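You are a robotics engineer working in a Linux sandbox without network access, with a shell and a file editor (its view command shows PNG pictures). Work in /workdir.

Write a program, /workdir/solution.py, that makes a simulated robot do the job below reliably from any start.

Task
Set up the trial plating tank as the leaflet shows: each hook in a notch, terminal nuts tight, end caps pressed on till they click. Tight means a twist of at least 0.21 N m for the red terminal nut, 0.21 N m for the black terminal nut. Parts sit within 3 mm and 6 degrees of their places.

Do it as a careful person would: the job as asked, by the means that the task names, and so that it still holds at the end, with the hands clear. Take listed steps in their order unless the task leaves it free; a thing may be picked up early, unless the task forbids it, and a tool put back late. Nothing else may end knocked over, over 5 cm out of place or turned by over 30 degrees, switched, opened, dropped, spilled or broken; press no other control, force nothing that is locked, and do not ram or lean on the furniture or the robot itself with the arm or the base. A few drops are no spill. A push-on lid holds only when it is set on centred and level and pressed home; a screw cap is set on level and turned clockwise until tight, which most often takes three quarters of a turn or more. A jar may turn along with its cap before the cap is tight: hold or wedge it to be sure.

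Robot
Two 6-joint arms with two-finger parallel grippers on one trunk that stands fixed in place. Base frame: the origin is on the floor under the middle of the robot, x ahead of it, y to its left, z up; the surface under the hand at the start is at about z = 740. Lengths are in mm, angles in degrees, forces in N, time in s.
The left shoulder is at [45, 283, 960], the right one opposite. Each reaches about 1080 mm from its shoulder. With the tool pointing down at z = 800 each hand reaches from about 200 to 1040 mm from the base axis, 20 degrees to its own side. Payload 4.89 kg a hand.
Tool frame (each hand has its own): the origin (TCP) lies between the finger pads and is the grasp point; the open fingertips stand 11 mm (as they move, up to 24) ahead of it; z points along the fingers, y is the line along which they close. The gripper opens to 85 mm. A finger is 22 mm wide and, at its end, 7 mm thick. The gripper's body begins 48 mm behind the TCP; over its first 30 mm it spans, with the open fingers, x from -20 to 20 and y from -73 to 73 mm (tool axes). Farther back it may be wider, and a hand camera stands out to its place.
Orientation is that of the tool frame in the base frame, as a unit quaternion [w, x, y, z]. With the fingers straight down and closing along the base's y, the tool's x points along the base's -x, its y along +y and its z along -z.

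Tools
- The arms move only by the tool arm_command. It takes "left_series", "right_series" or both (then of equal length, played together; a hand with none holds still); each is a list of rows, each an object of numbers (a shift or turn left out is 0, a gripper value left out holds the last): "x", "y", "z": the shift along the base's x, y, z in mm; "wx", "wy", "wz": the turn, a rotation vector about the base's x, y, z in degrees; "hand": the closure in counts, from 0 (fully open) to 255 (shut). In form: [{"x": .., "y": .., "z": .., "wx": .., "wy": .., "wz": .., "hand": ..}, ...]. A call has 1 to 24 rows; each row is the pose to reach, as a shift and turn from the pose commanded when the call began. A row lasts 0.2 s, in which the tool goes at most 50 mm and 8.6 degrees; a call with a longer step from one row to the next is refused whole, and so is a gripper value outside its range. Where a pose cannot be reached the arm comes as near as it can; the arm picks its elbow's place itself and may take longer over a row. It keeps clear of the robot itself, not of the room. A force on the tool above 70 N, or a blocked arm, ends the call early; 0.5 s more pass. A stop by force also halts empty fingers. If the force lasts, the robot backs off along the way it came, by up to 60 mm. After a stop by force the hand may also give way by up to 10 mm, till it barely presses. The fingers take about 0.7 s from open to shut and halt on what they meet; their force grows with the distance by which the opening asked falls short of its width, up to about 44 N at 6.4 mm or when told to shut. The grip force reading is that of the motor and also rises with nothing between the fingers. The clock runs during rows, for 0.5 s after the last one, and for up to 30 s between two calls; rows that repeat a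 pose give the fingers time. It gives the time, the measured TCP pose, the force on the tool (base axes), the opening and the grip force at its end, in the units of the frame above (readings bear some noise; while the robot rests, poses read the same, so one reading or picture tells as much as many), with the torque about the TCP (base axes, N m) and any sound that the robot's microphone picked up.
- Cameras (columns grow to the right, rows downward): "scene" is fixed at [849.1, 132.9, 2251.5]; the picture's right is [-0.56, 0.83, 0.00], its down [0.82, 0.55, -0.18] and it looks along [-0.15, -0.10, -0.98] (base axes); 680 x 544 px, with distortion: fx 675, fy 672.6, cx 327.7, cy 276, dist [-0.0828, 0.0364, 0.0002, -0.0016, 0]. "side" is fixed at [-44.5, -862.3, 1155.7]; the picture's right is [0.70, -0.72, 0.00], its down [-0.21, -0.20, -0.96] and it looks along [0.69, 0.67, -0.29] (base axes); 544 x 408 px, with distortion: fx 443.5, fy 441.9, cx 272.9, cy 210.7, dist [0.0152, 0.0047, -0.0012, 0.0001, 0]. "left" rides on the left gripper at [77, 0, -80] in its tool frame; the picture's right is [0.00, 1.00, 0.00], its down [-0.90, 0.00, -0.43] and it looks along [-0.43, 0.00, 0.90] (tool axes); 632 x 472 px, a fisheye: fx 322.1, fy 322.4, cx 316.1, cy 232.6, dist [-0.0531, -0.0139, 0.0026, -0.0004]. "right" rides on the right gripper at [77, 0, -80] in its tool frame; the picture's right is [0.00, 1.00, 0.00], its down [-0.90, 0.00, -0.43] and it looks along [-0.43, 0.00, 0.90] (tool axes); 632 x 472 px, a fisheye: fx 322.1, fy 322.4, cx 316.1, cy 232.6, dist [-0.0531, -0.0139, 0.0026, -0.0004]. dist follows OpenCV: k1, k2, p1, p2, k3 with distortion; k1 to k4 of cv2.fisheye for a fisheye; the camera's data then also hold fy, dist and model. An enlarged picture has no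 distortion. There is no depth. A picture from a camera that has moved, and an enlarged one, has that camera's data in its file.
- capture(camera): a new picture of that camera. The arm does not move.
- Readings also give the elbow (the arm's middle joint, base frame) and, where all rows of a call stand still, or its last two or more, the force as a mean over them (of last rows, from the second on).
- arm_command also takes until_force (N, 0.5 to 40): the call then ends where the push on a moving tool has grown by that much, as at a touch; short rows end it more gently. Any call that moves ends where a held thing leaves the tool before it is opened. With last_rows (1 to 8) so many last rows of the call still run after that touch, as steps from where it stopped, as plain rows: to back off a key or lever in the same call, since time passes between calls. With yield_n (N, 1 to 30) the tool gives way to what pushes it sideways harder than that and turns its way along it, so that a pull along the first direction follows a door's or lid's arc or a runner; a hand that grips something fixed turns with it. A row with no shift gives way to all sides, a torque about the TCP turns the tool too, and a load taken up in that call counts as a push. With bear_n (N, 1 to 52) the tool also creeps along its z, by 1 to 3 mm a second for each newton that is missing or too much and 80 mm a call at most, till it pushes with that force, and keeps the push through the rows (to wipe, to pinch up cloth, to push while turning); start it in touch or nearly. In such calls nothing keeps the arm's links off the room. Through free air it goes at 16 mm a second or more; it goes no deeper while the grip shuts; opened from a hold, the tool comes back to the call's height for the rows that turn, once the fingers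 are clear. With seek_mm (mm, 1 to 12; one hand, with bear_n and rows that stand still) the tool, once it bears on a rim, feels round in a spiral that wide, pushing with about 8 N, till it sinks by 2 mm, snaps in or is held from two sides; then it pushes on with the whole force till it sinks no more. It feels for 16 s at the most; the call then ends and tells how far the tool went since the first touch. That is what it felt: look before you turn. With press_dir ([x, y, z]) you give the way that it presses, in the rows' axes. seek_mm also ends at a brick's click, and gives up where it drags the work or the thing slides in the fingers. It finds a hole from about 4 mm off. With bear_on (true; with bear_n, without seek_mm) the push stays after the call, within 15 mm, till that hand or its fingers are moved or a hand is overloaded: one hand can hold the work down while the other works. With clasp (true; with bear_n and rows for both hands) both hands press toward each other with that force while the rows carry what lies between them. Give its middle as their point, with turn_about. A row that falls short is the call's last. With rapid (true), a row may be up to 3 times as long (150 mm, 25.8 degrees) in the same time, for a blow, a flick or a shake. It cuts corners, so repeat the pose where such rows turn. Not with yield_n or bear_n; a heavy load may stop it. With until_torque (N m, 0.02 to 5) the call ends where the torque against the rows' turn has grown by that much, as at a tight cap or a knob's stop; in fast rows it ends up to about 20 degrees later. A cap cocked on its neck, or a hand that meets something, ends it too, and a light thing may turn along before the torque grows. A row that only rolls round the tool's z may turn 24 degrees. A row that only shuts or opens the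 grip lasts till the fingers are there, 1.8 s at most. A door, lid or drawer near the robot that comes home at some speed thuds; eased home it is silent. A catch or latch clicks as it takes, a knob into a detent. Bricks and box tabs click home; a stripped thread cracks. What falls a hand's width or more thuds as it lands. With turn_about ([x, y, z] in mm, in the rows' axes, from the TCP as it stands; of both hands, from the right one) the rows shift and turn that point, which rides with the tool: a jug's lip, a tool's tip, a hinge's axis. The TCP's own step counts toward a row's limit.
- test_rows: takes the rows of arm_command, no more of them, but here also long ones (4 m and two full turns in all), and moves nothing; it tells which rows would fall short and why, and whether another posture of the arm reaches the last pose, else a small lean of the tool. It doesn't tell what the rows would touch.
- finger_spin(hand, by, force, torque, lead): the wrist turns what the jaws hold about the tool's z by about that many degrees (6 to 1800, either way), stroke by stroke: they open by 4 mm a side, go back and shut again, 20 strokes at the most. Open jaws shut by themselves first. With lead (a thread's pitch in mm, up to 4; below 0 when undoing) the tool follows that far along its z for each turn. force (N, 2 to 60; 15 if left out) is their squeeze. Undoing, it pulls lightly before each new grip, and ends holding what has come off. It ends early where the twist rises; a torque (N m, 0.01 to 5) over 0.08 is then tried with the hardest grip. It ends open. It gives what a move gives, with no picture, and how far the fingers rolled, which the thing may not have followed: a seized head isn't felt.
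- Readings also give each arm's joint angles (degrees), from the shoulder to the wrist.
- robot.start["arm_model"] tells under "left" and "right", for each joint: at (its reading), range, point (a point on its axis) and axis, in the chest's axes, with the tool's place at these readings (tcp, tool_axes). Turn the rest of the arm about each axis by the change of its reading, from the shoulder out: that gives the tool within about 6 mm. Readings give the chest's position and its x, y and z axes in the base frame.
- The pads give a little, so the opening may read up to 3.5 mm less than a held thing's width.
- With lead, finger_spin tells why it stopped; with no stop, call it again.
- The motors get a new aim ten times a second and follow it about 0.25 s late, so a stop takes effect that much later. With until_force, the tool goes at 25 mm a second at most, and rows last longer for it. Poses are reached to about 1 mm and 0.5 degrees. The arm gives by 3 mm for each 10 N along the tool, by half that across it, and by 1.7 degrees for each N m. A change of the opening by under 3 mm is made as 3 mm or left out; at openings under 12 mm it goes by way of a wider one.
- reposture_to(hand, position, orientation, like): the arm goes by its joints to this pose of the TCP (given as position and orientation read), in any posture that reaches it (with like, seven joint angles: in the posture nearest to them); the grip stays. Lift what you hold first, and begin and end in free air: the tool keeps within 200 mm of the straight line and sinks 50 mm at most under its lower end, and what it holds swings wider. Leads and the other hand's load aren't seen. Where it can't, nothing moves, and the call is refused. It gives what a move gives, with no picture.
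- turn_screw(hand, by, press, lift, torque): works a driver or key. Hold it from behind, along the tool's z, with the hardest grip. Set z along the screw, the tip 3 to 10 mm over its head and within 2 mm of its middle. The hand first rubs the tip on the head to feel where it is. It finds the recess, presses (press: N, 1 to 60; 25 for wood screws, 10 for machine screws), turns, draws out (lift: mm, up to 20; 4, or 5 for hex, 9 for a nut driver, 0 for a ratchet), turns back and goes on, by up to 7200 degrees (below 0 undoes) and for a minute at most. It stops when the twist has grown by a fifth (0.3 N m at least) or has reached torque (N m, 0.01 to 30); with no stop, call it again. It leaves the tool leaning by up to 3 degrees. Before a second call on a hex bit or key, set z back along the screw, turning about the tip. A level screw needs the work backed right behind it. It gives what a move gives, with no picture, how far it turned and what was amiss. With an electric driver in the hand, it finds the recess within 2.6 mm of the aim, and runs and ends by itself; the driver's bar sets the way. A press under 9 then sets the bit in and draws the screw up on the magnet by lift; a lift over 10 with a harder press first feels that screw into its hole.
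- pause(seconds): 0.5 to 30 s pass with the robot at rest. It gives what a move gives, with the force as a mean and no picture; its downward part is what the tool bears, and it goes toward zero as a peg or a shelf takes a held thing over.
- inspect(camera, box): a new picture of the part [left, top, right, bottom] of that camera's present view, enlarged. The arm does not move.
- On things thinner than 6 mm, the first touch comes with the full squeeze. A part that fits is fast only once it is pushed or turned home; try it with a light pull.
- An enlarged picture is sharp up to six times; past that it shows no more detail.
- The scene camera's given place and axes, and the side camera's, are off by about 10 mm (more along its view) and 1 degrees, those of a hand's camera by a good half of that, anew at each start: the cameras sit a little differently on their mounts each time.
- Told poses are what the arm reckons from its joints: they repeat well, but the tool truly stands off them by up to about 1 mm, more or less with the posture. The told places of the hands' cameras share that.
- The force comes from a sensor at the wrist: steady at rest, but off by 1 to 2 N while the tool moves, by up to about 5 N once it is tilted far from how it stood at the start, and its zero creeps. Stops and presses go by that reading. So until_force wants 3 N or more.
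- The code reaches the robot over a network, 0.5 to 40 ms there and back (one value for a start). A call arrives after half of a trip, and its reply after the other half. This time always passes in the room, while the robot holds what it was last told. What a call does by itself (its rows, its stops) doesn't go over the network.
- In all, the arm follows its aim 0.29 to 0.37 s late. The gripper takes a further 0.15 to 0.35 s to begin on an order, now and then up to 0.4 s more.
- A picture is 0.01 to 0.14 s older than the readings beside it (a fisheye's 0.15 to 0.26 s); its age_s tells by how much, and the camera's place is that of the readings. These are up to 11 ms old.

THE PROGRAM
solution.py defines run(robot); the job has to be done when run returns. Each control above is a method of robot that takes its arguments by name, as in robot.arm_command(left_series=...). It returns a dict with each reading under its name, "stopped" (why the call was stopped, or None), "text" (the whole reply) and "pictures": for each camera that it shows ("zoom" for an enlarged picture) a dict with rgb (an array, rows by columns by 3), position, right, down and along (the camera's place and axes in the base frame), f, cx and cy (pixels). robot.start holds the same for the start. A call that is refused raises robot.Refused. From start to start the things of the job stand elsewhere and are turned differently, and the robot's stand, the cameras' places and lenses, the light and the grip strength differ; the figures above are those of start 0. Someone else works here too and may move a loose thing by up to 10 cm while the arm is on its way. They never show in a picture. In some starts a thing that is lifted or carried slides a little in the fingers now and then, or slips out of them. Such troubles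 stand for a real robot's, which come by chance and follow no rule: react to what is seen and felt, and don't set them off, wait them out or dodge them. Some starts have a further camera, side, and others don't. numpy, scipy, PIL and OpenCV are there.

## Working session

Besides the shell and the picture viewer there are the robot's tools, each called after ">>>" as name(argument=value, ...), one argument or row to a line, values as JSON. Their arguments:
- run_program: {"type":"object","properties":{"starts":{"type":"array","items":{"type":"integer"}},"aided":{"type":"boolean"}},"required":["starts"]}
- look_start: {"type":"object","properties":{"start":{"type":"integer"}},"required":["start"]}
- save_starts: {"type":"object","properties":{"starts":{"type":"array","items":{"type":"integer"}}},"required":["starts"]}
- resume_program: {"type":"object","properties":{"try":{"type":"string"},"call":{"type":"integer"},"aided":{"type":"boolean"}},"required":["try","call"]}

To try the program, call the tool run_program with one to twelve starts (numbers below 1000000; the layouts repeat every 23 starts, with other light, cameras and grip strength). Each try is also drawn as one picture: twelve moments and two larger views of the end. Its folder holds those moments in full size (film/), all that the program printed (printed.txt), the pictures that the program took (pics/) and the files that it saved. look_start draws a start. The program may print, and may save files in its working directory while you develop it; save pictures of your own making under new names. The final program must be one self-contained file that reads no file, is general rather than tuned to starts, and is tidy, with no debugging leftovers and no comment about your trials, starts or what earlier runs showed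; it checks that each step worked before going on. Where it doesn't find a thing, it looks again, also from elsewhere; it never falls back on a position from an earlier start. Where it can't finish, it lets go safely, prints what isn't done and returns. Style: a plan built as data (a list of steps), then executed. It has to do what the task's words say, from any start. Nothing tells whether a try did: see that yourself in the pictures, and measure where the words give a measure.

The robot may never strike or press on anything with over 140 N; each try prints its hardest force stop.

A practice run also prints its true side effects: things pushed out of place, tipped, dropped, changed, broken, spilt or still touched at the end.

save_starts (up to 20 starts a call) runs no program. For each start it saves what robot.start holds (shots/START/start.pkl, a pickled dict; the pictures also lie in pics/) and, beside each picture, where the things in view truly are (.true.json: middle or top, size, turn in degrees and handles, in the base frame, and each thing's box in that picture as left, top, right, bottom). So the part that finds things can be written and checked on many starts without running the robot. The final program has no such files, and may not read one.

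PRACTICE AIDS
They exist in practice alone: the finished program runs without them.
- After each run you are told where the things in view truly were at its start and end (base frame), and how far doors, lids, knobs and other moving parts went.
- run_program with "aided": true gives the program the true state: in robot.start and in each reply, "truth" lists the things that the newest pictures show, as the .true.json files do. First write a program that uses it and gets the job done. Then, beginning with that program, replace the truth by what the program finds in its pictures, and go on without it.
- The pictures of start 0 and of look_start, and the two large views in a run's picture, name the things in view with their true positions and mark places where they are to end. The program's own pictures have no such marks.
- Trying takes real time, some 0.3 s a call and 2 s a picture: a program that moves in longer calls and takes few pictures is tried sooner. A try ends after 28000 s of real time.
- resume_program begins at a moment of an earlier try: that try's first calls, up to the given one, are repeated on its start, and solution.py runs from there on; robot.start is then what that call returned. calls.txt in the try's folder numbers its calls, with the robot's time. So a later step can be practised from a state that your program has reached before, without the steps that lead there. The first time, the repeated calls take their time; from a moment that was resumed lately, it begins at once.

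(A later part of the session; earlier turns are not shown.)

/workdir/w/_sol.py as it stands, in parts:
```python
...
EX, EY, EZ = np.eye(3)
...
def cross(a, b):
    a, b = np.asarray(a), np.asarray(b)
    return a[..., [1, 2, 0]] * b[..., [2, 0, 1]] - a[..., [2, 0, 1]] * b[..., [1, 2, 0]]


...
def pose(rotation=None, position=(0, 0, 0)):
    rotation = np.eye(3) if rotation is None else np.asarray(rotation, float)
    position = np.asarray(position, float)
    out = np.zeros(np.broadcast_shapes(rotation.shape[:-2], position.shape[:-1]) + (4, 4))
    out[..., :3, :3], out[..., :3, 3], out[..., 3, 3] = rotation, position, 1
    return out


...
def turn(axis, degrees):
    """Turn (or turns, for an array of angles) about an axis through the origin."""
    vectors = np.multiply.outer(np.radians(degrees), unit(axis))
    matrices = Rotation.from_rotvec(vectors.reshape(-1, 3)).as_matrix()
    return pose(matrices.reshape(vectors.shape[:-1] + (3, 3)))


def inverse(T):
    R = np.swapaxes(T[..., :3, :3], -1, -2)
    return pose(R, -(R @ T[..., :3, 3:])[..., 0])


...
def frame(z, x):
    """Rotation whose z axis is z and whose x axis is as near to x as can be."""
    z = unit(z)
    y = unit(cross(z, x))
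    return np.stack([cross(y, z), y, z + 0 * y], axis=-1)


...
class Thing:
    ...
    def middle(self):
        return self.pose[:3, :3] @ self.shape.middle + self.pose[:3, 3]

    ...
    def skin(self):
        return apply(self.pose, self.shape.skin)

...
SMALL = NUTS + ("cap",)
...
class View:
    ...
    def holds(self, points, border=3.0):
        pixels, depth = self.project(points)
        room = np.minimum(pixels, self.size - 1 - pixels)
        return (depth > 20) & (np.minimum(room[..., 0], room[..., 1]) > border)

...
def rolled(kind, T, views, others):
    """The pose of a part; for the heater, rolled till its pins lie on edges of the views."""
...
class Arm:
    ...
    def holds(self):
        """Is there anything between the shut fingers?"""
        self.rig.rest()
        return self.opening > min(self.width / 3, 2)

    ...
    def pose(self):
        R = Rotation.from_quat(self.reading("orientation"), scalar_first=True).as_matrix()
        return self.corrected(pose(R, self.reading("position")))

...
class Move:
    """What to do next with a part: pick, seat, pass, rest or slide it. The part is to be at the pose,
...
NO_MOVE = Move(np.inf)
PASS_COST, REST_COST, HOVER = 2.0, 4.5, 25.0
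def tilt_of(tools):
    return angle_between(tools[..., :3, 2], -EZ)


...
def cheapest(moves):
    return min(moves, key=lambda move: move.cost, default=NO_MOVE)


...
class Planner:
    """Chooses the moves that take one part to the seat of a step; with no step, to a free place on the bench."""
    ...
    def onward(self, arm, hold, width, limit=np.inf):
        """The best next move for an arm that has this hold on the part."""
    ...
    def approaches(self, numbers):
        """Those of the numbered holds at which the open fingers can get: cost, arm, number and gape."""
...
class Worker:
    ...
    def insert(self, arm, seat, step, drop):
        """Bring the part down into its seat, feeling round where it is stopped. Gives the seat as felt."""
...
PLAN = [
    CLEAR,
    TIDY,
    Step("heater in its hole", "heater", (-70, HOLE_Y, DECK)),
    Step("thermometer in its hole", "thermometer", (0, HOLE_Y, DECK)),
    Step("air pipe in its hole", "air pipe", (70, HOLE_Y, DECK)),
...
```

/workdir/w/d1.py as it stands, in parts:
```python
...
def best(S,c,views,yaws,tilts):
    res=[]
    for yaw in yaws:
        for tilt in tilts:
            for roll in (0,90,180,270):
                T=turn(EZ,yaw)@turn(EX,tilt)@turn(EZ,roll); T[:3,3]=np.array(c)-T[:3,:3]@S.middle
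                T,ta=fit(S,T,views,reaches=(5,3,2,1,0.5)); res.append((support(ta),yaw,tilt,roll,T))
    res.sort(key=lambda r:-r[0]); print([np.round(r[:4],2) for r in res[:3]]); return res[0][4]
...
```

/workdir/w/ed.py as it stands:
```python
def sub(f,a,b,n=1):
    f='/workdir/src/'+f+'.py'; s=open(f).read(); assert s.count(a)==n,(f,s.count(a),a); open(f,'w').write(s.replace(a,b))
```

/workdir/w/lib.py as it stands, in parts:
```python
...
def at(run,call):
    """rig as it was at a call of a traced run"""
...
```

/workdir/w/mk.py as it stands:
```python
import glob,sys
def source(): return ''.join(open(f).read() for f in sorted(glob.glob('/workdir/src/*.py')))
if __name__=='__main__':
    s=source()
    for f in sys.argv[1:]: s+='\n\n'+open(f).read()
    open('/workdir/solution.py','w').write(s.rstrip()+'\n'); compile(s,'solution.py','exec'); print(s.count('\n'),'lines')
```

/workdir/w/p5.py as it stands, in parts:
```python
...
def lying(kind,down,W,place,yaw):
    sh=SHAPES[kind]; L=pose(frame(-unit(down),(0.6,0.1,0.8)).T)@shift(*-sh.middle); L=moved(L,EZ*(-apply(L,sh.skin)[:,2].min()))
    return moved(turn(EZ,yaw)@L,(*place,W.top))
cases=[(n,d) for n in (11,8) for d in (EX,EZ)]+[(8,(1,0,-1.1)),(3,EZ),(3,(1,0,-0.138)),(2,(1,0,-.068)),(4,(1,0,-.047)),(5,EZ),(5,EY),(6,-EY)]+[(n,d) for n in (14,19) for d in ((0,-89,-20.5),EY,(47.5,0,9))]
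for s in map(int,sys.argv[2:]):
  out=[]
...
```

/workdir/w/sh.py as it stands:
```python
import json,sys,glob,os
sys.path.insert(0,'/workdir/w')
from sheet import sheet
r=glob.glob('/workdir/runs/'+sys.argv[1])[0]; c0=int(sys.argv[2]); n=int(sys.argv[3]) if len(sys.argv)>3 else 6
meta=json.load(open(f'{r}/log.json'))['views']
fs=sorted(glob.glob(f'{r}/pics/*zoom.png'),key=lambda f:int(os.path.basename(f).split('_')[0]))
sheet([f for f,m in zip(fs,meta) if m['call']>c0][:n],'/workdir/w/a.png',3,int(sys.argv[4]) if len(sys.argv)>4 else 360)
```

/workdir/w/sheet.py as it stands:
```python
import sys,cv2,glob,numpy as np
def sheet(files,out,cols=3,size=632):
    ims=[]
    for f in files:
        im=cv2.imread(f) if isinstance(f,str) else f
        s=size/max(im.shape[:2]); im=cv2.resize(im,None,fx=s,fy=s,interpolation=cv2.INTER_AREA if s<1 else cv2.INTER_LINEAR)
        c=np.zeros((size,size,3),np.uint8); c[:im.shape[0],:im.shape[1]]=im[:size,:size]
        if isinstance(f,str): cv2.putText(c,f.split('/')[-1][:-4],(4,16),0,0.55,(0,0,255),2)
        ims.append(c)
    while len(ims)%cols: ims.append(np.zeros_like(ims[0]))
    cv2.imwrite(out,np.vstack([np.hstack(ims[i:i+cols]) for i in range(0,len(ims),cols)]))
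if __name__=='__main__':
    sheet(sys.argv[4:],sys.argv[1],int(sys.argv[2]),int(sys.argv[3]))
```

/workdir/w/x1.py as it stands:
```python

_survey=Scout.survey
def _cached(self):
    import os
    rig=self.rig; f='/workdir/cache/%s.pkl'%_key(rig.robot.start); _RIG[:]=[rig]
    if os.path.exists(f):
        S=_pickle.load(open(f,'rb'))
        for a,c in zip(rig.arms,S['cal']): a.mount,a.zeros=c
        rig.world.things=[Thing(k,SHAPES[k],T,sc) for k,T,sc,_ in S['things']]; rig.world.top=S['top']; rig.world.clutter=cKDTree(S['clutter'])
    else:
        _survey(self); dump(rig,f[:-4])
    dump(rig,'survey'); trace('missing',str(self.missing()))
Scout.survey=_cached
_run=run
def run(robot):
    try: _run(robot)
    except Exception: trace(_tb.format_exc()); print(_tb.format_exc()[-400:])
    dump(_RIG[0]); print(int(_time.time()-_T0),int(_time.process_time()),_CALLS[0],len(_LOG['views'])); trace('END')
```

```bash
cd /workdir; export OMP_NUM_THREADS=1 OPENBLAS_NUM_THREADS=1; cat > w/e5.py <<'E'
from lib import *
rig=at('023_start42',1283); W=rig.world; p=[p for p in W.loose if p.kind=='cap'][0]; print(p.middle,p.pose[:3,2],W.top,p.skin[:,2].min())
def table(p):
    P=Planner(rig,p,PLAN[13]); tools=p.pose@P.holds; nums=np.nonzero((tilt_of(tools)<80)&(np.abs(tools[:,2,1])<0.6))[0]; best={}
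    for c,arm,k,g in sorted(P.approaches(nums),key=lambda o:o[0]):
        key=int(round(float(tilt_of(P.holds[k]))))
        if len(best.setdefault(key,[]))<6:
            o=P.onward(arm,P.holds[k],P.widths[k]); best[key].append((round(c+o.cost,1),round(c,1),o.action,None if o.pose is None else round(o.pose[2,2],1)))
    print({k:min(v,key=lambda x:x[0]) for k,v in sorted(best.items())})
table(p)
p.pose=pose(turn(EX,180)[:3,:3],(*p.middle[:2],W.top+18.1)); table(p)
E
cd w; python3 e5.py | sed 's/np.float64//g'
```

```text
[395.99  25.23 748.4 ] [ 1.   -0.1  -0.01] 739.2111158255034 739.3162814385993
{75: ((12.0), (0.9), 'rest', (0.0)), 90: ((11.5), (0.5), 'rest', (0.0)), 105: ((11.9), (0.8), 'rest', (0.0)), 120: ((12.4), (1.1), 'rest', (0.0))}
{135: ((13.7), (2.0), 'rest', (0.0)), 150: ((13.3), (1.1), 'rest', (0.0)), 165: ((16.2), (0.6), 'rest', (-1.0)), 180: ((15.9), (0.4), 'rest', (-1.0))}
```

```bash
cd /workdir; export OMP_NUM_THREADS=1 OPENBLAS_NUM_THREADS=1; python3 - <<'E'
import sys,re; sys.path.insert(0,'w')
from ed import sub
sub('70_grips','''                cost += [REST_COST * (1 + further) + slope + rise / (1 if self.part.kind in SMALL else 8)] * 24
''','''                futile = self.part.rests * bool(self.step) * (3 if abs(lying[2, 2] - self.part.pose[2, 2]) < 0.3 else 1)
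                cost += [REST_COST * (1 + further) + futile + slope + rise / (1 if self.part.kind in SMALL else 8)] * 24
''')
sub('70_grips','''        poses, cost = np.vstack(poses), np.array(cost) + 2 * self.part.rests * bool(self.step)
''','''        poses, cost = np.vstack(poses), np.array(cost)
''')
sub('70_grips','''        """Random costs, so that a move that has failed is not planned just the same again."""
        return self.rig.random.random(count) * min(len(self.part.failed), 4) / 2
''','''        """Random costs, so that a move that has not helped is not planned just the same again."""
        return self.rig.random.random(count) * min(len(self.part.failed) + self.part.rests, 4) / 2
''')
E
cd w; python3 lib.py;  timeout 550 python3 p5.py 0 42 0 > o1.txt & timeout 550 python3 p5.py 2 36 5 > o2.txt; wait; cat o1.txt o2.txt
```

```text
42 cap[1,0,0]:r60(1.0)s0 cap[0,0,1]:r180(-1.0)r180(-1.0)r180(-1.0)r180(-1.0)r180(-1.0) redn[1,0,0]:p135 redn[0,0,1]:p165 redn[1,0,-1]:s0 therm[0,0,1]:p165 therm[1,0,0]:s30 heate[1,0,0]:s45 airp[1,0,0]:s45 anode[0,0,1]:p165 anode[0,1,0]:p90 catho[0,-1,0]:p90 panel[0,-89,-20]:p75 panel[0,1,0]:p105 panel[48,0,9]:p90 anode[0,-89,-20]:p75 anode[0,1,0]:p105 anode[48,0,9]:p90
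0 cap[1,0,0]:r45(1.0)s0 cap[0,0,1]:p180 redn[1,0,0]:p120 redn[0,0,1]:p165 redn[1,0,-1]:r30(1.0)s0 therm[0,0,1]:p150 therm[1,0,0]:p60 heate[1,0,0]:s45 airp[1,0,0]:s30 anode[0,0,1]:p165 anode[0,1,0]:p90 catho[0,-1,0]:p90 panel[0,-89,-20]:p75 panel[0,1,0]:p105 panel[48,0,9]:p105 anode[0,-89,-20]:p75 anode[0,1,0]:p105 anode[48,0,9]:p90
36 cap[1,0,0]:r60(1.0)s0 cap[0,0,1]:r180(-1.0)r180(-1.0)r180(-1.0)r180(-1.0)r180(-1.0) redn[1,0,0]:r45(1.0)s0 redn[0,0,1]:p165 redn[1,0,-1]:r15(1.0)s0 therm[0,0,1]:p180 therm[1,0,0]:s30 heate[1,0,0]:s45 airp[1,0,0]:s30 anode[0,0,1]:p165 anode[0,1,0]:p90 catho[0,-1,0]:p90 panel[0,-89,-20]:p75 panel[0,1,0]:p105 panel[48,0,9]:s45 anode[0,-89,-20]:p75 anode[0,1,0]:p105 anode[48,0,9]:p90
5 cap[1,0,0]:r60(1.0)s0 cap[0,0,1]:p180 redn[1,0,0]:r60(1.0)s0 redn[0,0,1]:p165 redn[1,0,-1]:r30(1.0)s0 therm[0,0,1]:p180 therm[1,0,0]:p60 heate[1,0,0]:p75 airp[1,0,0]:p75 anode[0,0,1]:p150 anode[0,1,0]:p90 catho[0,-1,0]:p90 panel[0,-89,-20]:p75 panel[0,1,0]:p105 panel[48,0,9]:s45 anode[0,-89,-20]:p75 anode[0,1,0]:p105 anode[48,0,9]:p90
```

```bash
cd /workdir; export OMP_NUM_THREADS=1 OPENBLAS_NUM_THREADS=1; python3 - <<'E'
import sys,re; sys.path.insert(0,'w')
from ed import sub
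sub('70_grips','''        tools, best, tried = self.part.pose @ self.holds, NO_MOVE, []
''','''        tools, best, tried, onwards = self.part.pose @ self.holds, NO_MOVE, [], {}
''')
sub('70_grips','''                onward = self.onward(arm, hold, width, best.cost - cost).cost
                tried += [(arm, hold)] * bool(np.isfinite(onward))
                if cost + onward < best.cost:
                    extra, way_out = self.way_out(arm, hold, width)
                    best = cheapest([best, Move(cost + onward + extra, "pick", self.part, arm, self.part.pose, hold, width, gape,
                                                way_out=way_out, skewed=self.skewed)])
''','''                likeness = arm, *inverse(hold)[:3, 2 * (self.part.kind in SMALL):].round(1).flat
                if likeness not in onwards:
                    onwards[likeness] = self.onward(arm, hold, width, best.cost - cost).cost
                    tried += [(arm, hold)] * bool(np.isfinite(onwards[likeness]))
                if cost + onwards[likeness] < best.cost:
                    extra, way_out = self.way_out(arm, hold, width)
                    best = cheapest([best, Move(cost + onwards[likeness] + extra, "pick", self.part, arm, self.part.pose, hold,
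                                                width, gape, way_out=way_out, skewed=self.skewed)])
''')
E
cd w; python3 lib.py; sed -i 's/^for s in map(int,sys.argv\[2:\]):/cases=cases[:int(os.environ.get("N",99))]\nfor s in map(int,sys.argv[2:]):/' p5.py; export N=5; timeout 550 python3 p5.py 0 42 0 1 2 3 4 > o1.txt & timeout 550 python3 p5.py 2 36 5 29 7 8 9 > o2.txt; wait; cat o1.txt o2.txt
```

```text
42 cap[1,0,0]:r60(1.0)s0 cap[0,0,1]:p180 redn[1,0,0]:p135 redn[0,0,1]:p180 redn[1,0,-1]:s0
0 cap[1,0,0]:r45(1.0)s0 cap[0,0,1]:p180 redn[1,0,0]:p135 redn[0,0,1]:p150 redn[1,0,-1]:s0
1 cap[1,0,0]:r60(1.0)s0 cap[0,0,1]:p180 redn[1,0,0]:p90 redn[0,0,1]:p180 redn[1,0,-1]:s0
2 cap[1,0,0]:r60(1.0)s0 cap[0,0,1]:p180 redn[1,0,0]:p120 redn[0,0,1]:p165 redn[1,0,-1]:s0
3 cap[1,0,0]:r60(1.0)s0 cap[0,0,1]:p180 redn[1,0,0]:p135 redn[0,0,1]:p150 redn[1,0,-1]:s0
4 cap[1,0,0]:r45(1.0)s0 cap[0,0,1]:p180 redn[1,0,0]:p135 redn[0,0,1]:p165 redn[1,0,-1]:s0
36 cap[1,0,0]:r60(1.0)s0 cap[0,0,1]:p180 redn[1,0,0]:r45(1.0)s0 redn[0,0,1]:p150 redn[1,0,-1]:r15(1.0)s0
5 cap[1,0,0]:r90(0.0)r90(0.0)r90(0.0)r60(1.0)s0 cap[0,0,1]:p180 redn[1,0,0]:p120 redn[0,0,1]:p165 redn[1,0,-1]:r15(1.0)s0
29 cap[1,0,0]:r45(1.0)s0 cap[0,0,1]:p180 redn[1,0,0]:p135 redn[0,0,1]:p180 redn[1,0,-1]:s0
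7 cap[1,0,0]:r90(0.0)r90(0.0)r45(1.0)s0 cap[0,0,1]:p180 redn[1,0,0]:r90(0.0)p120 redn[0,0,1]:p165 redn[1,0,-1]:s0
8 cap[1,0,0]:r60(1.0)s0 cap[0,0,1]:p180 redn[1,0,0]:p135 redn[0,0,1]:p165 redn[1,0,-1]:r15(1.0)s0
9 cap[1,0,0]:r45(1.0)s0 cap[0,0,1]:p180 redn[1,0,0]:r45(1.0)s0 redn[0,0,1]:p150 redn[1,0,-1]:s0
```

```bash
cd /workdir; export OMP_NUM_THREADS=1 OPENBLAS_NUM_THREADS=1; python3 - <<'E'
import sys,re; sys.path.insert(0,'w')
from ed import sub
sub('55_detect','''        T = T if rough else rolled(kind, T, views[:6], others)
''','''        if kind in SMALL + ("thermometer", "air pipe") and abs(T[2, 2]) < 0.95:
            T = pose(frame(T[:3, 2], cross(EZ, T[:3, 2])), T[:3, 3])
        T = T if rough else rolled(kind, T, views[:6], others)
''')
E
python3 w/mk.py w/trace.py w/x1.py; python3 -c "import solution" && rm -f trace.txt snaps.pkl
```

```text
2955 lines
```

>>> run_program(
  starts=[40,41,44,46,47,48,49,50,51,52,53,54],
)

```text
start 40: the program ran to its end; ended at 2833 s after 1259 calls; force stops 0; side effects: none; picture: runs/024_start40/film.png
truly, at the start (base frame, mm): trial tank middle [625.0, 30.0, 811.0], turned -90.0 degrees; anode bar middle [601.0, 222.0, 761.0], turned -1.0 degrees; nickel anode middle [420.0, -239.0, 745.0], turned -90.0 degrees; nickel anode middle [494.0, -59.0, 795.0], turned 114.0 degrees; cathode bar middle [603.0, 305.0, 761.0], turned -2.0 degrees; brass test panel middle [791.0, -181.0, 796.0], turned 98.0 degrees; brass test panel middle [752.0, 39.0, 794.0], turned -89.0 degrees; brass test panel middle [575.0, -221.0, 750.0], turned 97.0 degrees; anode bar middle [602.0, 264.0, 761.0], turned -1.0 degrees; nickel anode middle [770.0, -102.0, 745.0], turned 25.0 degrees; nickel anode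 middle [633.0, -348.0, 753.0], turned -40.0 degrees; immersion heater middle [679.0, 430.0, 820.0], turned -101.0 degrees; stem thermometer middle [692.0, 357.0, 750.0], turned 44.0 degrees; air pipe middle [622.0, 441.0, 817.0], turned -101.0 degrees; red terminal nut middle [382.0, -96.0, 751.0], turned -177.0 degrees; end cap middle [410.0, 76.0, 749.0], turned -35.0 degrees
truly, at the end (base frame, mm): trial tank middle [624.0, 30.0, 811.0], turned -90.0 degrees; anode bar middle [650.0, 30.0, 870.0], turned 90.0 degrees; nickel anode middle [550.0, 70.0, 828.0], turned -90.0 degrees; nickel anode middle [550.0, -11.0, 828.0], turned -90.0 degrees; cathode bar middle [600.0, 29.0, 870.0], turned -90.0 degrees; brass test panel middle [600.0, 90.0, 828.0], turned -90.0 degrees; brass test panel middle [600.0, -30.0, 828.0], turned -90.0 degrees; brass test panel middle [601.0, 30.0, 828.0], turned -90.0 degrees; anode bar middle [550.0, 30.0, 870.0], turned 90.0 degrees; nickel anode middle [650.0, -11.0, 828.0], turned -90.0 degrees; nickel anode middle [649.0, 70.0, 828.0], turned -89.0 degrees; immersion heater middle [703.0, 100.0, 833.0], turned -92.0 degrees; stem thermometer middle [703.0, 30.0, 822.0], turned -14.0 degrees; air pipe middle [703.0, -40.0, 830.0], turned -90.0 degrees; red terminal nut middle [550.0, -95.0, 884.0], turned 59.0 degrees; end cap middle [550.0, 155.0, 882.0], turned 87.0 degrees
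The tank is set up.
1601 153 1259 275

start 41: the program ran to its end; ended at 2930 s after 2106 calls; force stops 0; side effects: none; picture: runs/024_start41/film.png
truly, at the start (base frame, mm): trial tank middle [670.0, -86.0, 811.0], turned -89.0 degrees; anode bar middle [663.0, 118.0, 761.0], turned 9.0 degrees; nickel anode middle [630.0, -436.0, 748.0], turned -106.0 degrees; nickel anode middle [764.0, -549.0, 745.0], turned 84.0 degrees; cathode bar middle [651.0, 202.0, 761.0], turned 9.0 degrees; brass test panel middle [449.0, -198.0, 744.0], turned -177.0 degrees; brass test panel middle [624.0, -353.0, 747.0], turned -138.0 degrees; brass test panel middle [732.0, -375.0, 750.0], turned -97.0 degrees; anode bar middle [657.0, 160.0, 761.0], turned 9.0 degrees; nickel anode middle [771.0, -281.0, 745.0], turned -144.0 degrees; nickel anode middle [551.0, -413.0, 759.0], turned -180.0 degrees; immersion heater middle [705.0, 305.0, 820.0], turned -89.0 degrees; stem thermometer middle [678.0, 406.0, 750.0], turned 123.0 degrees; air pipe middle [647.0, 304.0, 817.0], turned -89.0 degrees; red terminal nut middle [522.0, -119.0, 751.0], turned -56.0 degrees; end cap middle [503.0, -250.0, 749.0], turned 91.0 degrees
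truly, at the end (base frame, mm): trial tank middle [670.0, -85.0, 811.0], turned -89.0 degrees; anode bar middle [696.0, -85.0, 870.0], turned 91.0 degrees; nickel anode middle [630.0, -436.0, 748.0], turned -106.0 degrees; nickel anode middle [764.0, -549.0, 745.0], turned 84.0 degrees; cathode bar middle [646.0, -86.0, 870.0], turned 91.0 degrees; brass test panel middle [449.0, -198.0, 744.0], turned -177.0 degrees; brass test panel middle [624.0, -353.0, 747.0], turned -138.0 degrees; brass test panel middle [732.0, -375.0, 750.0], turned -97.0 degrees; anode bar middle [595.0, -87.0, 870.0], turned 91.0 degrees; nickel anode middle [771.0, -281.0, 745.0], turned -144.0 degrees; nickel anode middle [622.0, -224.0, 880.0], turned -5.0 degrees; immersion heater middle [748.0, -14.0, 833.0], turned -92.0 degrees; stem thermometer middle [749.0, -84.0, 822.0], turned 80.0 degrees; air pipe middle [750.0, -154.0, 830.0], turned -101.0 degrees; red terminal nut middle [400.0, 26.0, 751.0], turned 80.0 degrees; end cap middle [503.0, -250.0, 749.0], turned 91.0 degrees
Stopped early: front red nut: the red nut does not go into its seat.
Not done: front red nut, black nut, back red nut, front end cap, middle end cap, back end cap, panel at -60 mm, panel at 0 mm, panel at 60 mm, front anode at -40 mm, front anode at 40 mm, back anode at -40 mm, back anode at 40 mm.
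1837 112 2106 197

start 44: the program ran to its end; ended at 2121 s after 905 calls; force stops 0; side effects: none; picture: runs/024_start44/film.png
truly, at the start (base frame, mm): trial tank middle [634.0, 32.0, 811.0], turned -87.0 degrees; anode bar middle [567.0, 239.0, 761.0], turned -6.0 degrees; nickel anode middle [431.0, 0.0, 745.0], turned -129.0 degrees; nickel anode middle [556.0, -319.0, 752.0], turned -66.0 degrees; cathode bar middle [576.0, 323.0, 761.0], turned -6.0 degrees; brass test panel middle [745.0, -300.0, 795.0], turned -108.0 degrees; brass test panel middle [398.0, -283.0, 744.0], turned -34.0 degrees; brass test panel middle [452.0, -364.0, 744.0], turned 32.0 degrees; anode bar middle [571.0, 281.0, 761.0], turned -6.0 degrees; nickel anode middle [799.0, -208.0, 745.0], turned 83.0 degrees; nickel anode middle [656.0, -415.0, 745.0], turned -106.0 degrees; immersion heater middle [667.0, 438.0, 820.0], turned -83.0 degrees; stem thermometer middle [744.0, 571.0, 796.0], turned 108.0 degrees; air pipe middle [609.0, 430.0, 817.0], turned -83.0 degrees; red terminal nut middle [414.0, 114.0, 751.0], turned -93.0 degrees; end cap middle [487.0, -84.0, 749.0], turned -27.0 degrees
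truly, at the end (base frame, mm): trial tank middle [634.0, 32.0, 811.0], turned -87.0 degrees; anode bar middle [659.0, 33.0, 870.0], turned -87.0 degrees; nickel anode middle [557.0, 67.0, 828.0], turned -87.0 degrees; nickel anode middle [656.0, 73.0, 828.0], turned -86.0 degrees; cathode bar middle [609.0, 30.0, 870.0], turned -87.0 degrees; brass test panel middle [613.0, -30.0, 828.0], turned -87.0 degrees; brass test panel middle [609.0, 29.0, 828.0], turned -86.0 degrees; brass test panel middle [605.0, 91.0, 828.0], turned -86.0 degrees; anode bar middle [560.0, 27.0, 870.0], turned -87.0 degrees; nickel anode middle [661.0, -8.0, 828.0], turned -87.0 degrees; nickel anode middle [562.0, -13.0, 828.0], turned -87.0 degrees; immersion heater middle [709.0, 106.0, 833.0], turned -83.0 degrees; stem thermometer middle [713.0, 37.0, 822.0], turned -3.0 degrees; air pipe middle [717.0, -33.0, 830.0], turned 155.0 degrees; red terminal nut middle [667.0, -91.0, 884.0], turned 157.0 degrees; end cap middle [652.0, 158.0, 882.0], turned 110.0 degrees
The tank is set up.
1342 120 905 195

start 46: the program ran to its end; ended at 2656 s after 1182 calls; force stops 0; side effects: none; picture: runs/024_start46/film.png
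truly, at the start (base frame, mm): trial tank middle [613.0, -80.0, 811.0], turned 164.0 degrees; anode bar middle [657.0, 114.0, 761.0], turned 3.0 degrees; nickel anode middle [704.0, -585.0, 745.0], turned 16.0 degrees; nickel anode middle [797.0, -400.0, 750.0], turned -27.0 degrees; cathode bar middle [651.0, 382.0, 747.0], turned 175.0 degrees; brass test panel middle [486.0, -243.0, 744.0], turned 143.0 degrees; brass test panel middle [742.0, -289.0, 752.0], turned -88.0 degrees; brass test panel middle [477.0, -428.0, 744.0], turned 84.0 degrees; anode bar middle [654.0, 156.0, 761.0], turned 3.0 degrees; nickel anode middle [615.0, -500.0, 745.0], turned 51.0 degrees; nickel anode middle [736.0, -419.0, 753.0], turned -169.0 degrees; immersion heater middle [714.0, 290.0, 820.0], turned -87.0 degrees; stem thermometer middle [725.0, 227.0, 757.0], turned 51.0 degrees; air pipe middle [656.0, 287.0, 817.0], turned -87.0 degrees; red terminal nut middle [605.0, -284.0, 751.0], turned 76.0 degrees; end cap middle [414.0, -171.0, 749.0], turned 114.0 degrees
truly, at the end (base frame, mm): trial tank middle [612.0, -80.0, 811.0], turned 164.0 degrees; anode bar middle [633.0, -8.0, 870.0], turned -16.0 degrees; nickel anode middle [596.0, 3.0, 828.0], turned 164.0 degrees; nickel anode middle [568.0, -92.0, 828.0], turned 164.0 degrees; cathode bar middle [620.0, -56.0, 870.0], turned 164.0 degrees; brass test panel middle [678.0, -73.0, 828.0], turned 165.0 degrees; brass test panel middle [561.0, -39.0, 828.0], turned 164.0 degrees; brass test panel middle [621.0, -56.0, 828.0], turned 164.0 degrees; anode bar middle [606.0, -104.0, 870.0], turned 163.0 degrees; nickel anode middle [672.0, -19.0, 828.0], turned 165.0 degrees; nickel anode middle [645.0, -115.0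, 828.0], turned 164.0 degrees; immersion heater middle [657.0, -175.0, 833.0], turned 167.0 degrees; stem thermometer middle [591.0, -155.0, 822.0], turned -160.0 degrees; air pipe middle [524.0, -136.0, 830.0], turned 78.0 degrees; red terminal nut middle [485.0, -69.0, 884.0], turned -40.0 degrees; end cap middle [725.0, -139.0, 882.0], turned -133.0 degrees
The tank is set up.
1526 131 1182 254

start 47: the program ran to its end; ended at 4293 s after 2211 calls; force stops 0; side effects: none; picture: runs/024_start47/film.png
truly, at the start (base frame, mm): trial tank middle [621.0, -179.0, 811.0], turned -93.0 degrees; anode bar middle [661.0, 22.0, 761.0], turned 8.0 degrees; nickel anode middle [768.0, -179.0, 745.0], turned -11.0 degrees; nickel anode middle [507.0, -483.0, 745.0], turned 153.0 degrees; cathode bar middle [649.0, 105.0, 761.0], turned 8.0 degrees; brass test panel middle [467.0, -106.0, 761.0], turned -99.0 degrees; brass test panel middle [745.0, -472.0, 750.0], turned -129.0 degrees; brass test panel middle [522.0, -407.0, 752.0], turned 78.0 degrees; anode bar middle [655.0, 63.0, 761.0], turned 8.0 degrees; nickel anode middle [764.0, -362.0, 779.0], turned -93.0 degrees; nickel anode middle [699.0, -401.0, 750.0], turned -100.0 degrees; immersion heater middle [624.0, 236.0, 820.0], turned -80.0 degrees; stem thermometer middle [716.0, 343.0, 762.0], turned -50.0 degrees; air pipe middle [567.0, 226.0, 817.0], turned -80.0 degrees; red terminal nut middle [442.0, -288.0, 751.0], turned 117.0 degrees; end cap middle [397.0, -133.0, 749.0], turned -99.0 degrees
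truly, at the end (base frame, mm): trial tank middle [628.0, -179.0, 811.0], turned -92.0 degrees; anode bar middle [653.0, -181.0, 870.0], turned 87.0 degrees; nickel anode middle [553.0, -218.0, 828.0], turned -92.0 degrees; nickel anode middle [555.0, -138.0, 828.0], turned -92.0 degrees; cathode bar middle [603.0, -179.0, 870.0], turned 88.0 degrees; brass test panel middle [602.0, -238.0, 828.0], turned -92.0 degrees; brass test panel middle [603.0, -179.0, 828.0], turned -90.0 degrees; brass test panel middle [606.0, -119.0, 828.0], turned -92.0 degrees; anode bar middle [554.0, -177.0, 870.0], turned 88.0 degrees; nickel anode middle [656.0, -142.0, 828.0], turned -93.0 degrees; nickel anode middle [651.0, -222.0, 828.0], turned -92.0 degrees; immersion heater middle [709.0, -113.0, 833.0], turned -91.0 degrees; stem thermometer middle [707.0, -183.0, 822.0], turned -51.0 degrees; air pipe middle [704.0, -253.0, 830.0], turned 159.0 degrees; red terminal nut middle [548.0, -301.0, 884.0], turned 113.0 degrees; end cap middle [559.0, -51.0, 882.0], turned 15.0 degrees
The tank is set up.
2233 282 2211 549

start 48: the program ran to its end; ended at 3557 s after 1724 calls; force stops 0; side effects: none; picture: runs/024_start48/film.png
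truly, at the start (base frame, mm): trial tank middle [662.0, -75.0, 811.0], turned -90.0 degrees; anode bar middle [632.0, 137.0, 761.0], turned 5.0 degrees; nickel anode middle [822.0, -252.0, 787.0], turned 90.0 degrees; nickel anode middle [879.0, -381.0, 752.0], turned -134.0 degrees; cathode bar middle [624.0, 221.0, 761.0], turned 5.0 degrees; brass test panel middle [553.0, -451.0, 744.0], turned -77.0 degrees; brass test panel middle [663.0, -319.0, 747.0], turned -7.0 degrees; brass test panel middle [875.0, -485.0, 744.0], turned 105.0 degrees; anode bar middle [637.0, 378.0, 747.0], turned -170.0 degrees; nickel anode middle [617.0, -416.0, 745.0], turned -139.0 degrees; nickel anode middle [801.0, -414.0, 754.0], turned 162.0 degrees; immersion heater middle [753.0, 300.0, 820.0], turned -90.0 degrees; stem thermometer middle [637.0, 300.0, 808.0], turned -90.0 degrees; air pipe middle [695.0, 300.0, 817.0], turned -90.0 degrees; red terminal nut middle [473.0, -111.0, 751.0], turned -59.0 degrees; end cap middle [423.0, -145.0, 749.0], turned 25.0 degrees
truly, at the end (base frame, mm): trial tank middle [661.0, -76.0, 811.0], turned -90.0 degrees; anode bar middle [587.0, -75.0, 870.0], turned -90.0 degrees; nickel anode middle [587.0, -36.0, 828.0], turned -88.0 degrees; nickel anode middle [586.0, -116.0, 828.0], turned -89.0 degrees; cathode bar middle [637.0, -75.0, 870.0], turned -90.0 degrees; brass test panel middle [636.0, -76.0, 828.0], turned -89.0 degrees; brass test panel middle [637.0, -135.0, 828.0], turned -89.0 degrees; brass test panel middle [637.0, -16.0, 828.0], turned -90.0 degrees; anode bar middle [686.0, -75.0, 870.0], turned 90.0 degrees; nickel anode middle [686.0, -34.0, 828.0], turned -90.0 degrees; nickel anode middle [686.0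, -115.0, 828.0], turned -90.0 degrees; immersion heater middle [740.0, -6.0, 833.0], turned -92.0 degrees; stem thermometer middle [740.0, -76.0, 822.0], turned -114.0 degrees; air pipe middle [739.0, -146.0, 830.0], turned 90.0 degrees; red terminal nut middle [686.0, -201.0, 884.0], turned 92.0 degrees; end cap middle [587.0, 50.0, 882.0], turned 144.0 degrees
The tank is set up.
1911 221 1724 401

start 49: the program ran to its end; ended at 3306 s after 1528 calls; force stops 0; side effects: none; picture: runs/024_start49/film.png
truly, at the start (base frame, mm): trial tank middle [583.0, 51.0, 811.0], turned -4.0 degrees; anode bar middle [720.0, 207.0, 761.0], turned -2.0 degrees; nickel anode middle [588.0, -171.0, 745.0], turned -158.0 degrees; nickel anode middle [539.0, -198.0, 745.0], turned -29.0 degrees; cathode bar middle [721.0, 320.0, 747.0], turned -2.0 degrees; brass test panel middle [585.0, -415.0, 744.0], turned -45.0 degrees; brass test panel middle [867.0, -409.0, 754.0], turned 49.0 degrees; brass test panel middle [552.0, -304.0, 744.0], turned 117.0 degrees; anode bar middle [575.0, 267.0, 757.0], turned 177.0 degrees; nickel anode middle [739.0, -466.0, 745.0], turned 11.0 degrees; nickel anode middle [733.0, -399.0, 745.0], turned 98.0 degrees; immersion heater middle [702.0, 398.0, 820.0], turned -87.0 degrees; stem thermometer middle [765.0, 522.0, 796.0], turned 124.0 degrees; air pipe middle [645.0, 394.0, 817.0], turned -87.0 degrees; red terminal nut middle [389.0, -35.0, 751.0], turned 60.0 degrees; end cap middle [495.0, -64.0, 749.0], turned 158.0 degrees
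truly, at the end (base frame, mm): trial tank middle [583.0, 51.0, 811.0], turned -4.0 degrees; anode bar middle [584.0, 77.0, 870.0], turned -4.0 degrees; nickel anode middle [619.0, -27.0, 828.0], turned -6.0 degrees; nickel anode middle [538.0, -21.0, 828.0], turned -4.0 degrees; cathode bar middle [581.0, 26.0, 870.0], turned 176.0 degrees; brass test panel middle [522.0, 31.0, 828.0], turned -7.0 degrees; brass test panel middle [641.0, 22.0, 828.0], turned -5.0 degrees; brass test panel middle [582.0, 26.0, 828.0], turned -4.0 degrees; anode bar middle [578.0, -23.0, 870.0], turned 176.0 degrees; nickel anode middle [624.0, 74.0, 828.0], turned -4.0 degrees; nickel anode middle [545.0, 80.0, 828.0], turned -5.0 degrees; immersion heater middle [519.0, 135.0, 833.0], turned 175.0 degrees; stem thermometer middle [589.0, 130.0, 822.0], turned 31.0 degrees; air pipe middle [659.0, 125.0, 830.0], turned -142.0 degrees; red terminal nut middle [710.0, 67.0, 884.0], turned 97.0 degrees; end cap middle [460.0, 86.0, 882.0], turned -81.0 degrees
The tank is set up.
1849 207 1528 342

start 50: the program ran to its end; ended at 2492 s after 1057 calls; force stops 0; side effects: none; picture: runs/024_start50/film.png
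truly, at the start (base frame, mm): trial tank middle [650.0, -12.0, 811.0], turned -87.0 degrees; anode bar middle [572.0, 171.0, 758.0], turned -178.0 degrees; nickel anode middle [483.0, -395.0, 745.0], turned -99.0 degrees; nickel anode middle [830.0, -361.0, 745.0], turned -26.0 degrees; cathode bar middle [729.0, 289.0, 747.0], turned 179.0 degrees; brass test panel middle [506.0, -188.0, 744.0], turned 40.0 degrees; brass test panel middle [529.0, -299.0, 744.0], turned 120.0 degrees; brass test panel middle [420.0, -130.0, 754.0], turned -101.0 degrees; anode bar middle [702.0, 218.0, 761.0], turned 0.0 degrees; nickel anode middle [598.0, -361.0, 745.0], turned -3.0 degrees; nickel anode middle [720.0, -237.0, 751.0], turned 78.0 degrees; immersion heater middle [737.0, 366.0, 820.0], turned -92.0 degrees; stem thermometer middle [858.0, 462.0, 796.0], turned 67.0 degrees; air pipe middle [679.0, 368.0, 817.0], turned -92.0 degrees; red terminal nut middle [527.0, 58.0, 753.0], turned 55.0 degrees; end cap middle [564.0, -226.0, 749.0], turned 4.0 degrees
truly, at the end (base frame, mm): trial tank middle [650.0, -12.0, 811.0], turned -87.0 degrees; anode bar middle [676.0, -11.0, 870.0], turned -87.0 degrees; nickel anode middle [673.0, 30.0, 828.0], turned -87.0 degrees; nickel anode middle [574.0, 24.0, 828.0], turned -86.0 degrees; cathode bar middle [625.0, -13.0, 870.0], turned 93.0 degrees; brass test panel middle [625.0, -14.0, 828.0], turned -87.0 degrees; brass test panel middle [622.0, 47.0, 828.0], turned -86.0 degrees; brass test panel middle [629.0, -73.0, 828.0], turned -87.0 degrees; anode bar middle [576.0, -16.0, 870.0], turned -87.0 degrees; nickel anode middle [579.0, -55.0, 828.0], turned -86.0 degrees; nickel anode middle [677.0, -50.0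, 828.0], turned -87.0 degrees; immersion heater middle [725.0, 63.0, 833.0], turned -87.0 degrees; stem thermometer middle [729.0, -7.0, 822.0], turned 45.0 degrees; air pipe middle [733.0, -77.0, 830.0], turned -64.0 degrees; red terminal nut middle [683.0, -135.0, 884.0], turned -48.0 degrees; end cap middle [668.0, 115.0, 882.0], turned 9.0 degrees
The tank is set up.
1488 138 1057 230

start 51: the program ran to its end; ended at 2935 s after 1360 calls; force stops 0; side effects: none; picture: runs/024_start51/film.png
truly, at the start (base frame, mm): trial tank middle [626.0, -68.0, 811.0], turned -91.0 degrees; anode bar middle [461.0, -3.0, 747.0], turned 96.0 degrees; nickel anode middle [800.0, -487.0, 745.0], turned 12.0 degrees; nickel anode middle [724.0, -545.0, 745.0], turned 68.0 degrees; cathode bar middle [676.0, 218.0, 761.0], turned -3.0 degrees; brass test panel middle [382.0, -375.0, 744.0], turned -47.0 degrees; brass test panel middle [598.0, -306.0, 747.0], turned -167.0 degrees; brass test panel middle [810.0, -322.0, 744.0], turned 100.0 degrees; anode bar middle [673.0, 176.0, 761.0], turned -3.0 degrees; nickel anode middle [559.0, -372.0, 745.0], turned -179.0 degrees; nickel anode middle [444.0, -260.0, 745.0], turned -164.0 degrees; immersion heater middle [659.0, 329.0, 820.0], turned -101.0 degrees; stem thermometer middle [776.0, 315.0, 750.0], turned 32.0 degrees; air pipe middle [602.0, 340.0, 817.0], turned -101.0 degrees; red terminal nut middle [463.0, -193.0, 751.0], turned 93.0 degrees; end cap middle [388.0, -177.0, 749.0], turned 74.0 degrees
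truly, at the end (base frame, mm): trial tank middle [626.0, -68.0, 811.0], turned -91.0 degrees; anode bar middle [651.0, -68.0, 870.0], turned 89.0 degrees; nickel anode middle [550.0, -107.0, 828.0], turned -91.0 degrees; nickel anode middle [652.0, -28.0, 828.0], turned -90.0 degrees; cathode bar middle [601.0, -68.0, 870.0], turned -91.0 degrees; brass test panel middle [602.0, -8.0, 828.0], turned -91.0 degrees; brass test panel middle [600.0, -128.0, 828.0], turned -92.0 degrees; brass test panel middle [601.0, -69.0, 828.0], turned -91.0 degrees; anode bar middle [551.0, -67.0, 870.0], turned -91.0 degrees; nickel anode middle [651.0, -109.0, 828.0], turned -91.0 degrees; nickel anode middle [551.0, -26.0, 828.0], turned -91.0 degrees; immersion heater middle [706.0, 1.0, 833.0], turned -91.0 degrees; stem thermometer middle [705.0, -69.0, 822.0], turned -36.0 degrees; air pipe middle [703.0, -139.0, 830.0], turned -25.0 degrees; red terminal nut middle [549.0, -192.0, 884.0], turned 74.0 degrees; end cap middle [553.0, 58.0, 882.0], turned -169.0 degrees
The tank is set up.
1709 180 1360 297

start 52: the program ran to its end; ended at 3767 s after 1802 calls; force stops 0; side effects: none; picture: runs/024_start52/film.png
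truly, at the start (base frame, mm): trial tank middle [824.0, 30.0, 811.0], turned -90.0 degrees; anode bar middle [851.0, 237.0, 761.0], turned 6.0 degrees; nickel anode middle [1048.0, -311.0, 745.0], turned 72.0 degrees; nickel anode middle [650.0, -36.0, 745.0], turned -111.0 degrees; cathode bar middle [843.0, 321.0, 761.0], turned 6.0 degrees; brass test panel middle [970.0, -71.0, 744.0], turned -19.0 degrees; brass test panel middle [1005.0, -412.0, 761.0], turned 74.0 degrees; brass test panel middle [744.0, -190.0, 744.0], turned -160.0 degrees; anode bar middle [847.0, 279.0, 761.0], turned 6.0 degrees; nickel anode middle [769.0, -327.0, 745.0], turned -20.0 degrees; nickel anode middle [939.0, -406.0, 798.0], turned -139.0 degrees; immersion heater middle [916.0, 431.0, 820.0], turned -80.0 degrees; stem thermometer middle [804.0, 476.0, 796.0], turned 62.0 degrees; air pipe middle [859.0, 421.0, 817.0], turned -80.0 degrees; red terminal nut middle [631.0, 84.0, 751.0], turned 78.0 degrees; end cap middle [671.0, -151.0, 749.0], turned 176.0 degrees
truly, at the end (base frame, mm): trial tank middle [824.0, 30.0, 811.0], turned -90.0 degrees; anode bar middle [850.0, 30.0, 870.0], turned -90.0 degrees; nickel anode middle [850.0, 70.0, 828.0], turned -90.0 degrees; nickel anode middle [750.0, 70.0, 828.0], turned -87.0 degrees; cathode bar middle [800.0, 31.0, 870.0], turned -90.0 degrees; brass test panel middle [800.0, 31.0, 828.0], turned -89.0 degrees; brass test panel middle [800.0, -30.0, 828.0], turned -90.0 degrees; brass test panel middle [800.0, 91.0, 828.0], turned -90.0 degrees; anode bar middle [750.0, 31.0, 870.0], turned -90.0 degrees; nickel anode middle [750.0, -10.0, 828.0], turned -89.0 degrees; nickel anode middle [850.0, -11.0, 828.0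], turned -90.0 degrees; immersion heater middle [903.0, 100.0, 833.0], turned -90.0 degrees; stem thermometer middle [903.0, 30.0, 822.0], turned -74.0 degrees; air pipe middle [903.0, -40.0, 830.0], turned -74.0 degrees; red terminal nut middle [850.0, -95.0, 884.0], turned 133.0 degrees; end cap middle [800.0, -95.0, 882.0], turned -84.0 degrees
The tank is set up.
2415 686 1802 397

start 53: the program ran to its end; ended at 2566 s after 1146 calls; force stops 0; side effects: none; picture: runs/024_start53/film.png
truly, at the start (base frame, mm): trial tank middle [735.0, -118.0, 811.0], turned -88.0 degrees; anode bar middle [732.0, 71.0, 761.0], turned 2.0 degrees; nickel anode middle [766.0, -602.0, 745.0], turned -49.0 degrees; nickel anode middle [707.0, -375.0, 750.0], turned 126.0 degrees; cathode bar middle [729.0, 155.0, 761.0], turned 2.0 degrees; brass test panel middle [532.0, -474.0, 744.0], turned -108.0 degrees; brass test panel middle [564.0, -233.0, 744.0], turned 67.0 degrees; brass test panel middle [876.0, -325.0, 744.0], turned -164.0 degrees; anode bar middle [731.0, 113.0, 761.0], turned 2.0 degrees; nickel anode middle [767.0, -422.0, 751.0], turned 88.0 degrees; nickel anode middle [872.0, -476.0, 745.0], turned 163.0 degrees; immersion heater middle [785.0, 249.0, 820.0], turned -103.0 degrees; stem thermometer middle [673.0, 334.0, 750.0], turned 107.0 degrees; air pipe middle [729.0, 262.0, 817.0], turned -103.0 degrees; red terminal nut middle [485.0, -158.0, 751.0], turned -97.0 degrees; end cap middle [659.0, -303.0, 749.0], turned 6.0 degrees
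truly, at the end (base frame, mm): trial tank middle [735.0, -118.0, 811.0], turned -88.0 degrees; anode bar middle [760.0, -117.0, 870.0], turned 92.0 degrees; nickel anode middle [663.0, -161.0, 828.0], turned -89.0 degrees; nickel anode middle [660.0, -81.0, 828.0], turned -88.0 degrees; cathode bar middle [711.0, -119.0, 870.0], turned 92.0 degrees; brass test panel middle [712.0, -119.0, 828.0], turned -88.0 degrees; brass test panel middle [710.0, -59.0, 828.0], turned -88.0 degrees; brass test panel middle [712.0, -179.0, 828.0], turned -88.0 degrees; anode bar middle [661.0, -121.0, 870.0], turned 92.0 degrees; nickel anode middle [761.0, -158.0, 828.0], turned -88.0 degrees; nickel anode middle [759.0, -77.0, 828.0], turned -88.0 degrees; immersion heater middle [812.0, -46.0, 833.0], turned -87.0 degrees; stem thermometer middle [814.0, -116.0, 822.0], turned 90.0 degrees; air pipe middle [816.0, -186.0, 830.0], turned 12.0 degrees; red terminal nut middle [764.0, -242.0, 884.0], turned 152.0 degrees; end cap middle [714.0, -244.0, 882.0], turned 98.0 degrees
The tank is set up.
1487 135 1146 246

start 54: the program ran to its end; ended at 2714 s after 1827 calls; force stops 0; side effects: none; picture: runs/024_start54/film.png
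truly, at the start (base frame, mm): trial tank middle [560.0, -61.0, 811.0], turned -94.0 degrees; anode bar middle [685.0, 128.0, 761.0], turned 0.0 degrees; nickel anode middle [744.0, -199.0, 745.0], turned 68.0 degrees; nickel anode middle [522.0, -436.0, 745.0], turned -99.0 degrees; cathode bar middle [798.0, 262.0, 747.0], turned -7.0 degrees; brass test panel middle [728.0, -568.0, 744.0], turned -14.0 degrees; brass test panel middle [789.0, -77.0, 744.0], turned 63.0 degrees; brass test panel middle [433.0, -307.0, 744.0], turned -123.0 degrees; anode bar middle [644.0, 168.0, 761.0], turned 177.0 degrees; nickel anode middle [618.0, -471.0, 745.0], turned 112.0 degrees; nickel anode middle [851.0, -379.0, 754.0], turned -148.0 degrees; immersion heater middle [705.0, 339.0, 820.0], turned -80.0 degrees; stem thermometer middle [432.0, 390.0, 796.0], turned 52.0 degrees; air pipe middle [648.0, 329.0, 817.0], turned -80.0 degrees; red terminal nut middle [621.0, -292.0, 751.0], turned 67.0 degrees; end cap middle [488.0, -238.0, 749.0], turned 97.0 degrees
truly, at the end (base frame, mm): trial tank middle [560.0, -61.0, 811.0], turned -94.0 degrees; anode bar middle [685.0, 128.0, 761.0], turned 0.0 degrees; nickel anode middle [744.0, -199.0, 745.0], turned 68.0 degrees; nickel anode middle [522.0, -436.0, 745.0], turned -99.0 degrees; cathode bar middle [798.0, 262.0, 747.0], turned -7.0 degrees; brass test panel middle [728.0, -568.0, 744.0], turned -14.0 degrees; brass test panel middle [789.0, -77.0, 744.0], turned 63.0 degrees; brass test panel middle [433.0, -307.0, 744.0], turned -123.0 degrees; anode bar middle [644.0, 168.0, 761.0], turned 177.0 degrees; nickel anode middle [618.0, -471.0, 745.0], turned 112.0 degrees; nickel anode middle [851.0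, -379.0, 754.0], turned -148.0 degrees; immersion heater middle [644.0, 4.0, 833.0], turned -96.0 degrees; stem thermometer middle [432.0, 390.0, 796.0], turned 52.0 degrees; air pipe middle [648.0, 329.0, 817.0], turned -80.0 degrees; red terminal nut middle [621.0, -292.0, 751.0], turned 67.0 degrees; end cap middle [488.0, -238.0, 749.0], turned 97.0 degrees
Stopped early: no further thermometer was found.
Not done: thermometer in its hole, air pipe in its hole, front anode bar, cathode bar, back anode bar, front red nut, black nut, back red nut, front end cap, middle end cap, back end cap, panel at -60 mm, panel at 0 mm, panel at 60 mm, front anode at -40 mm, front anode at 40 mm, back anode at -40 mm, back anode at 40 mm.
1531 260 1827 589
```

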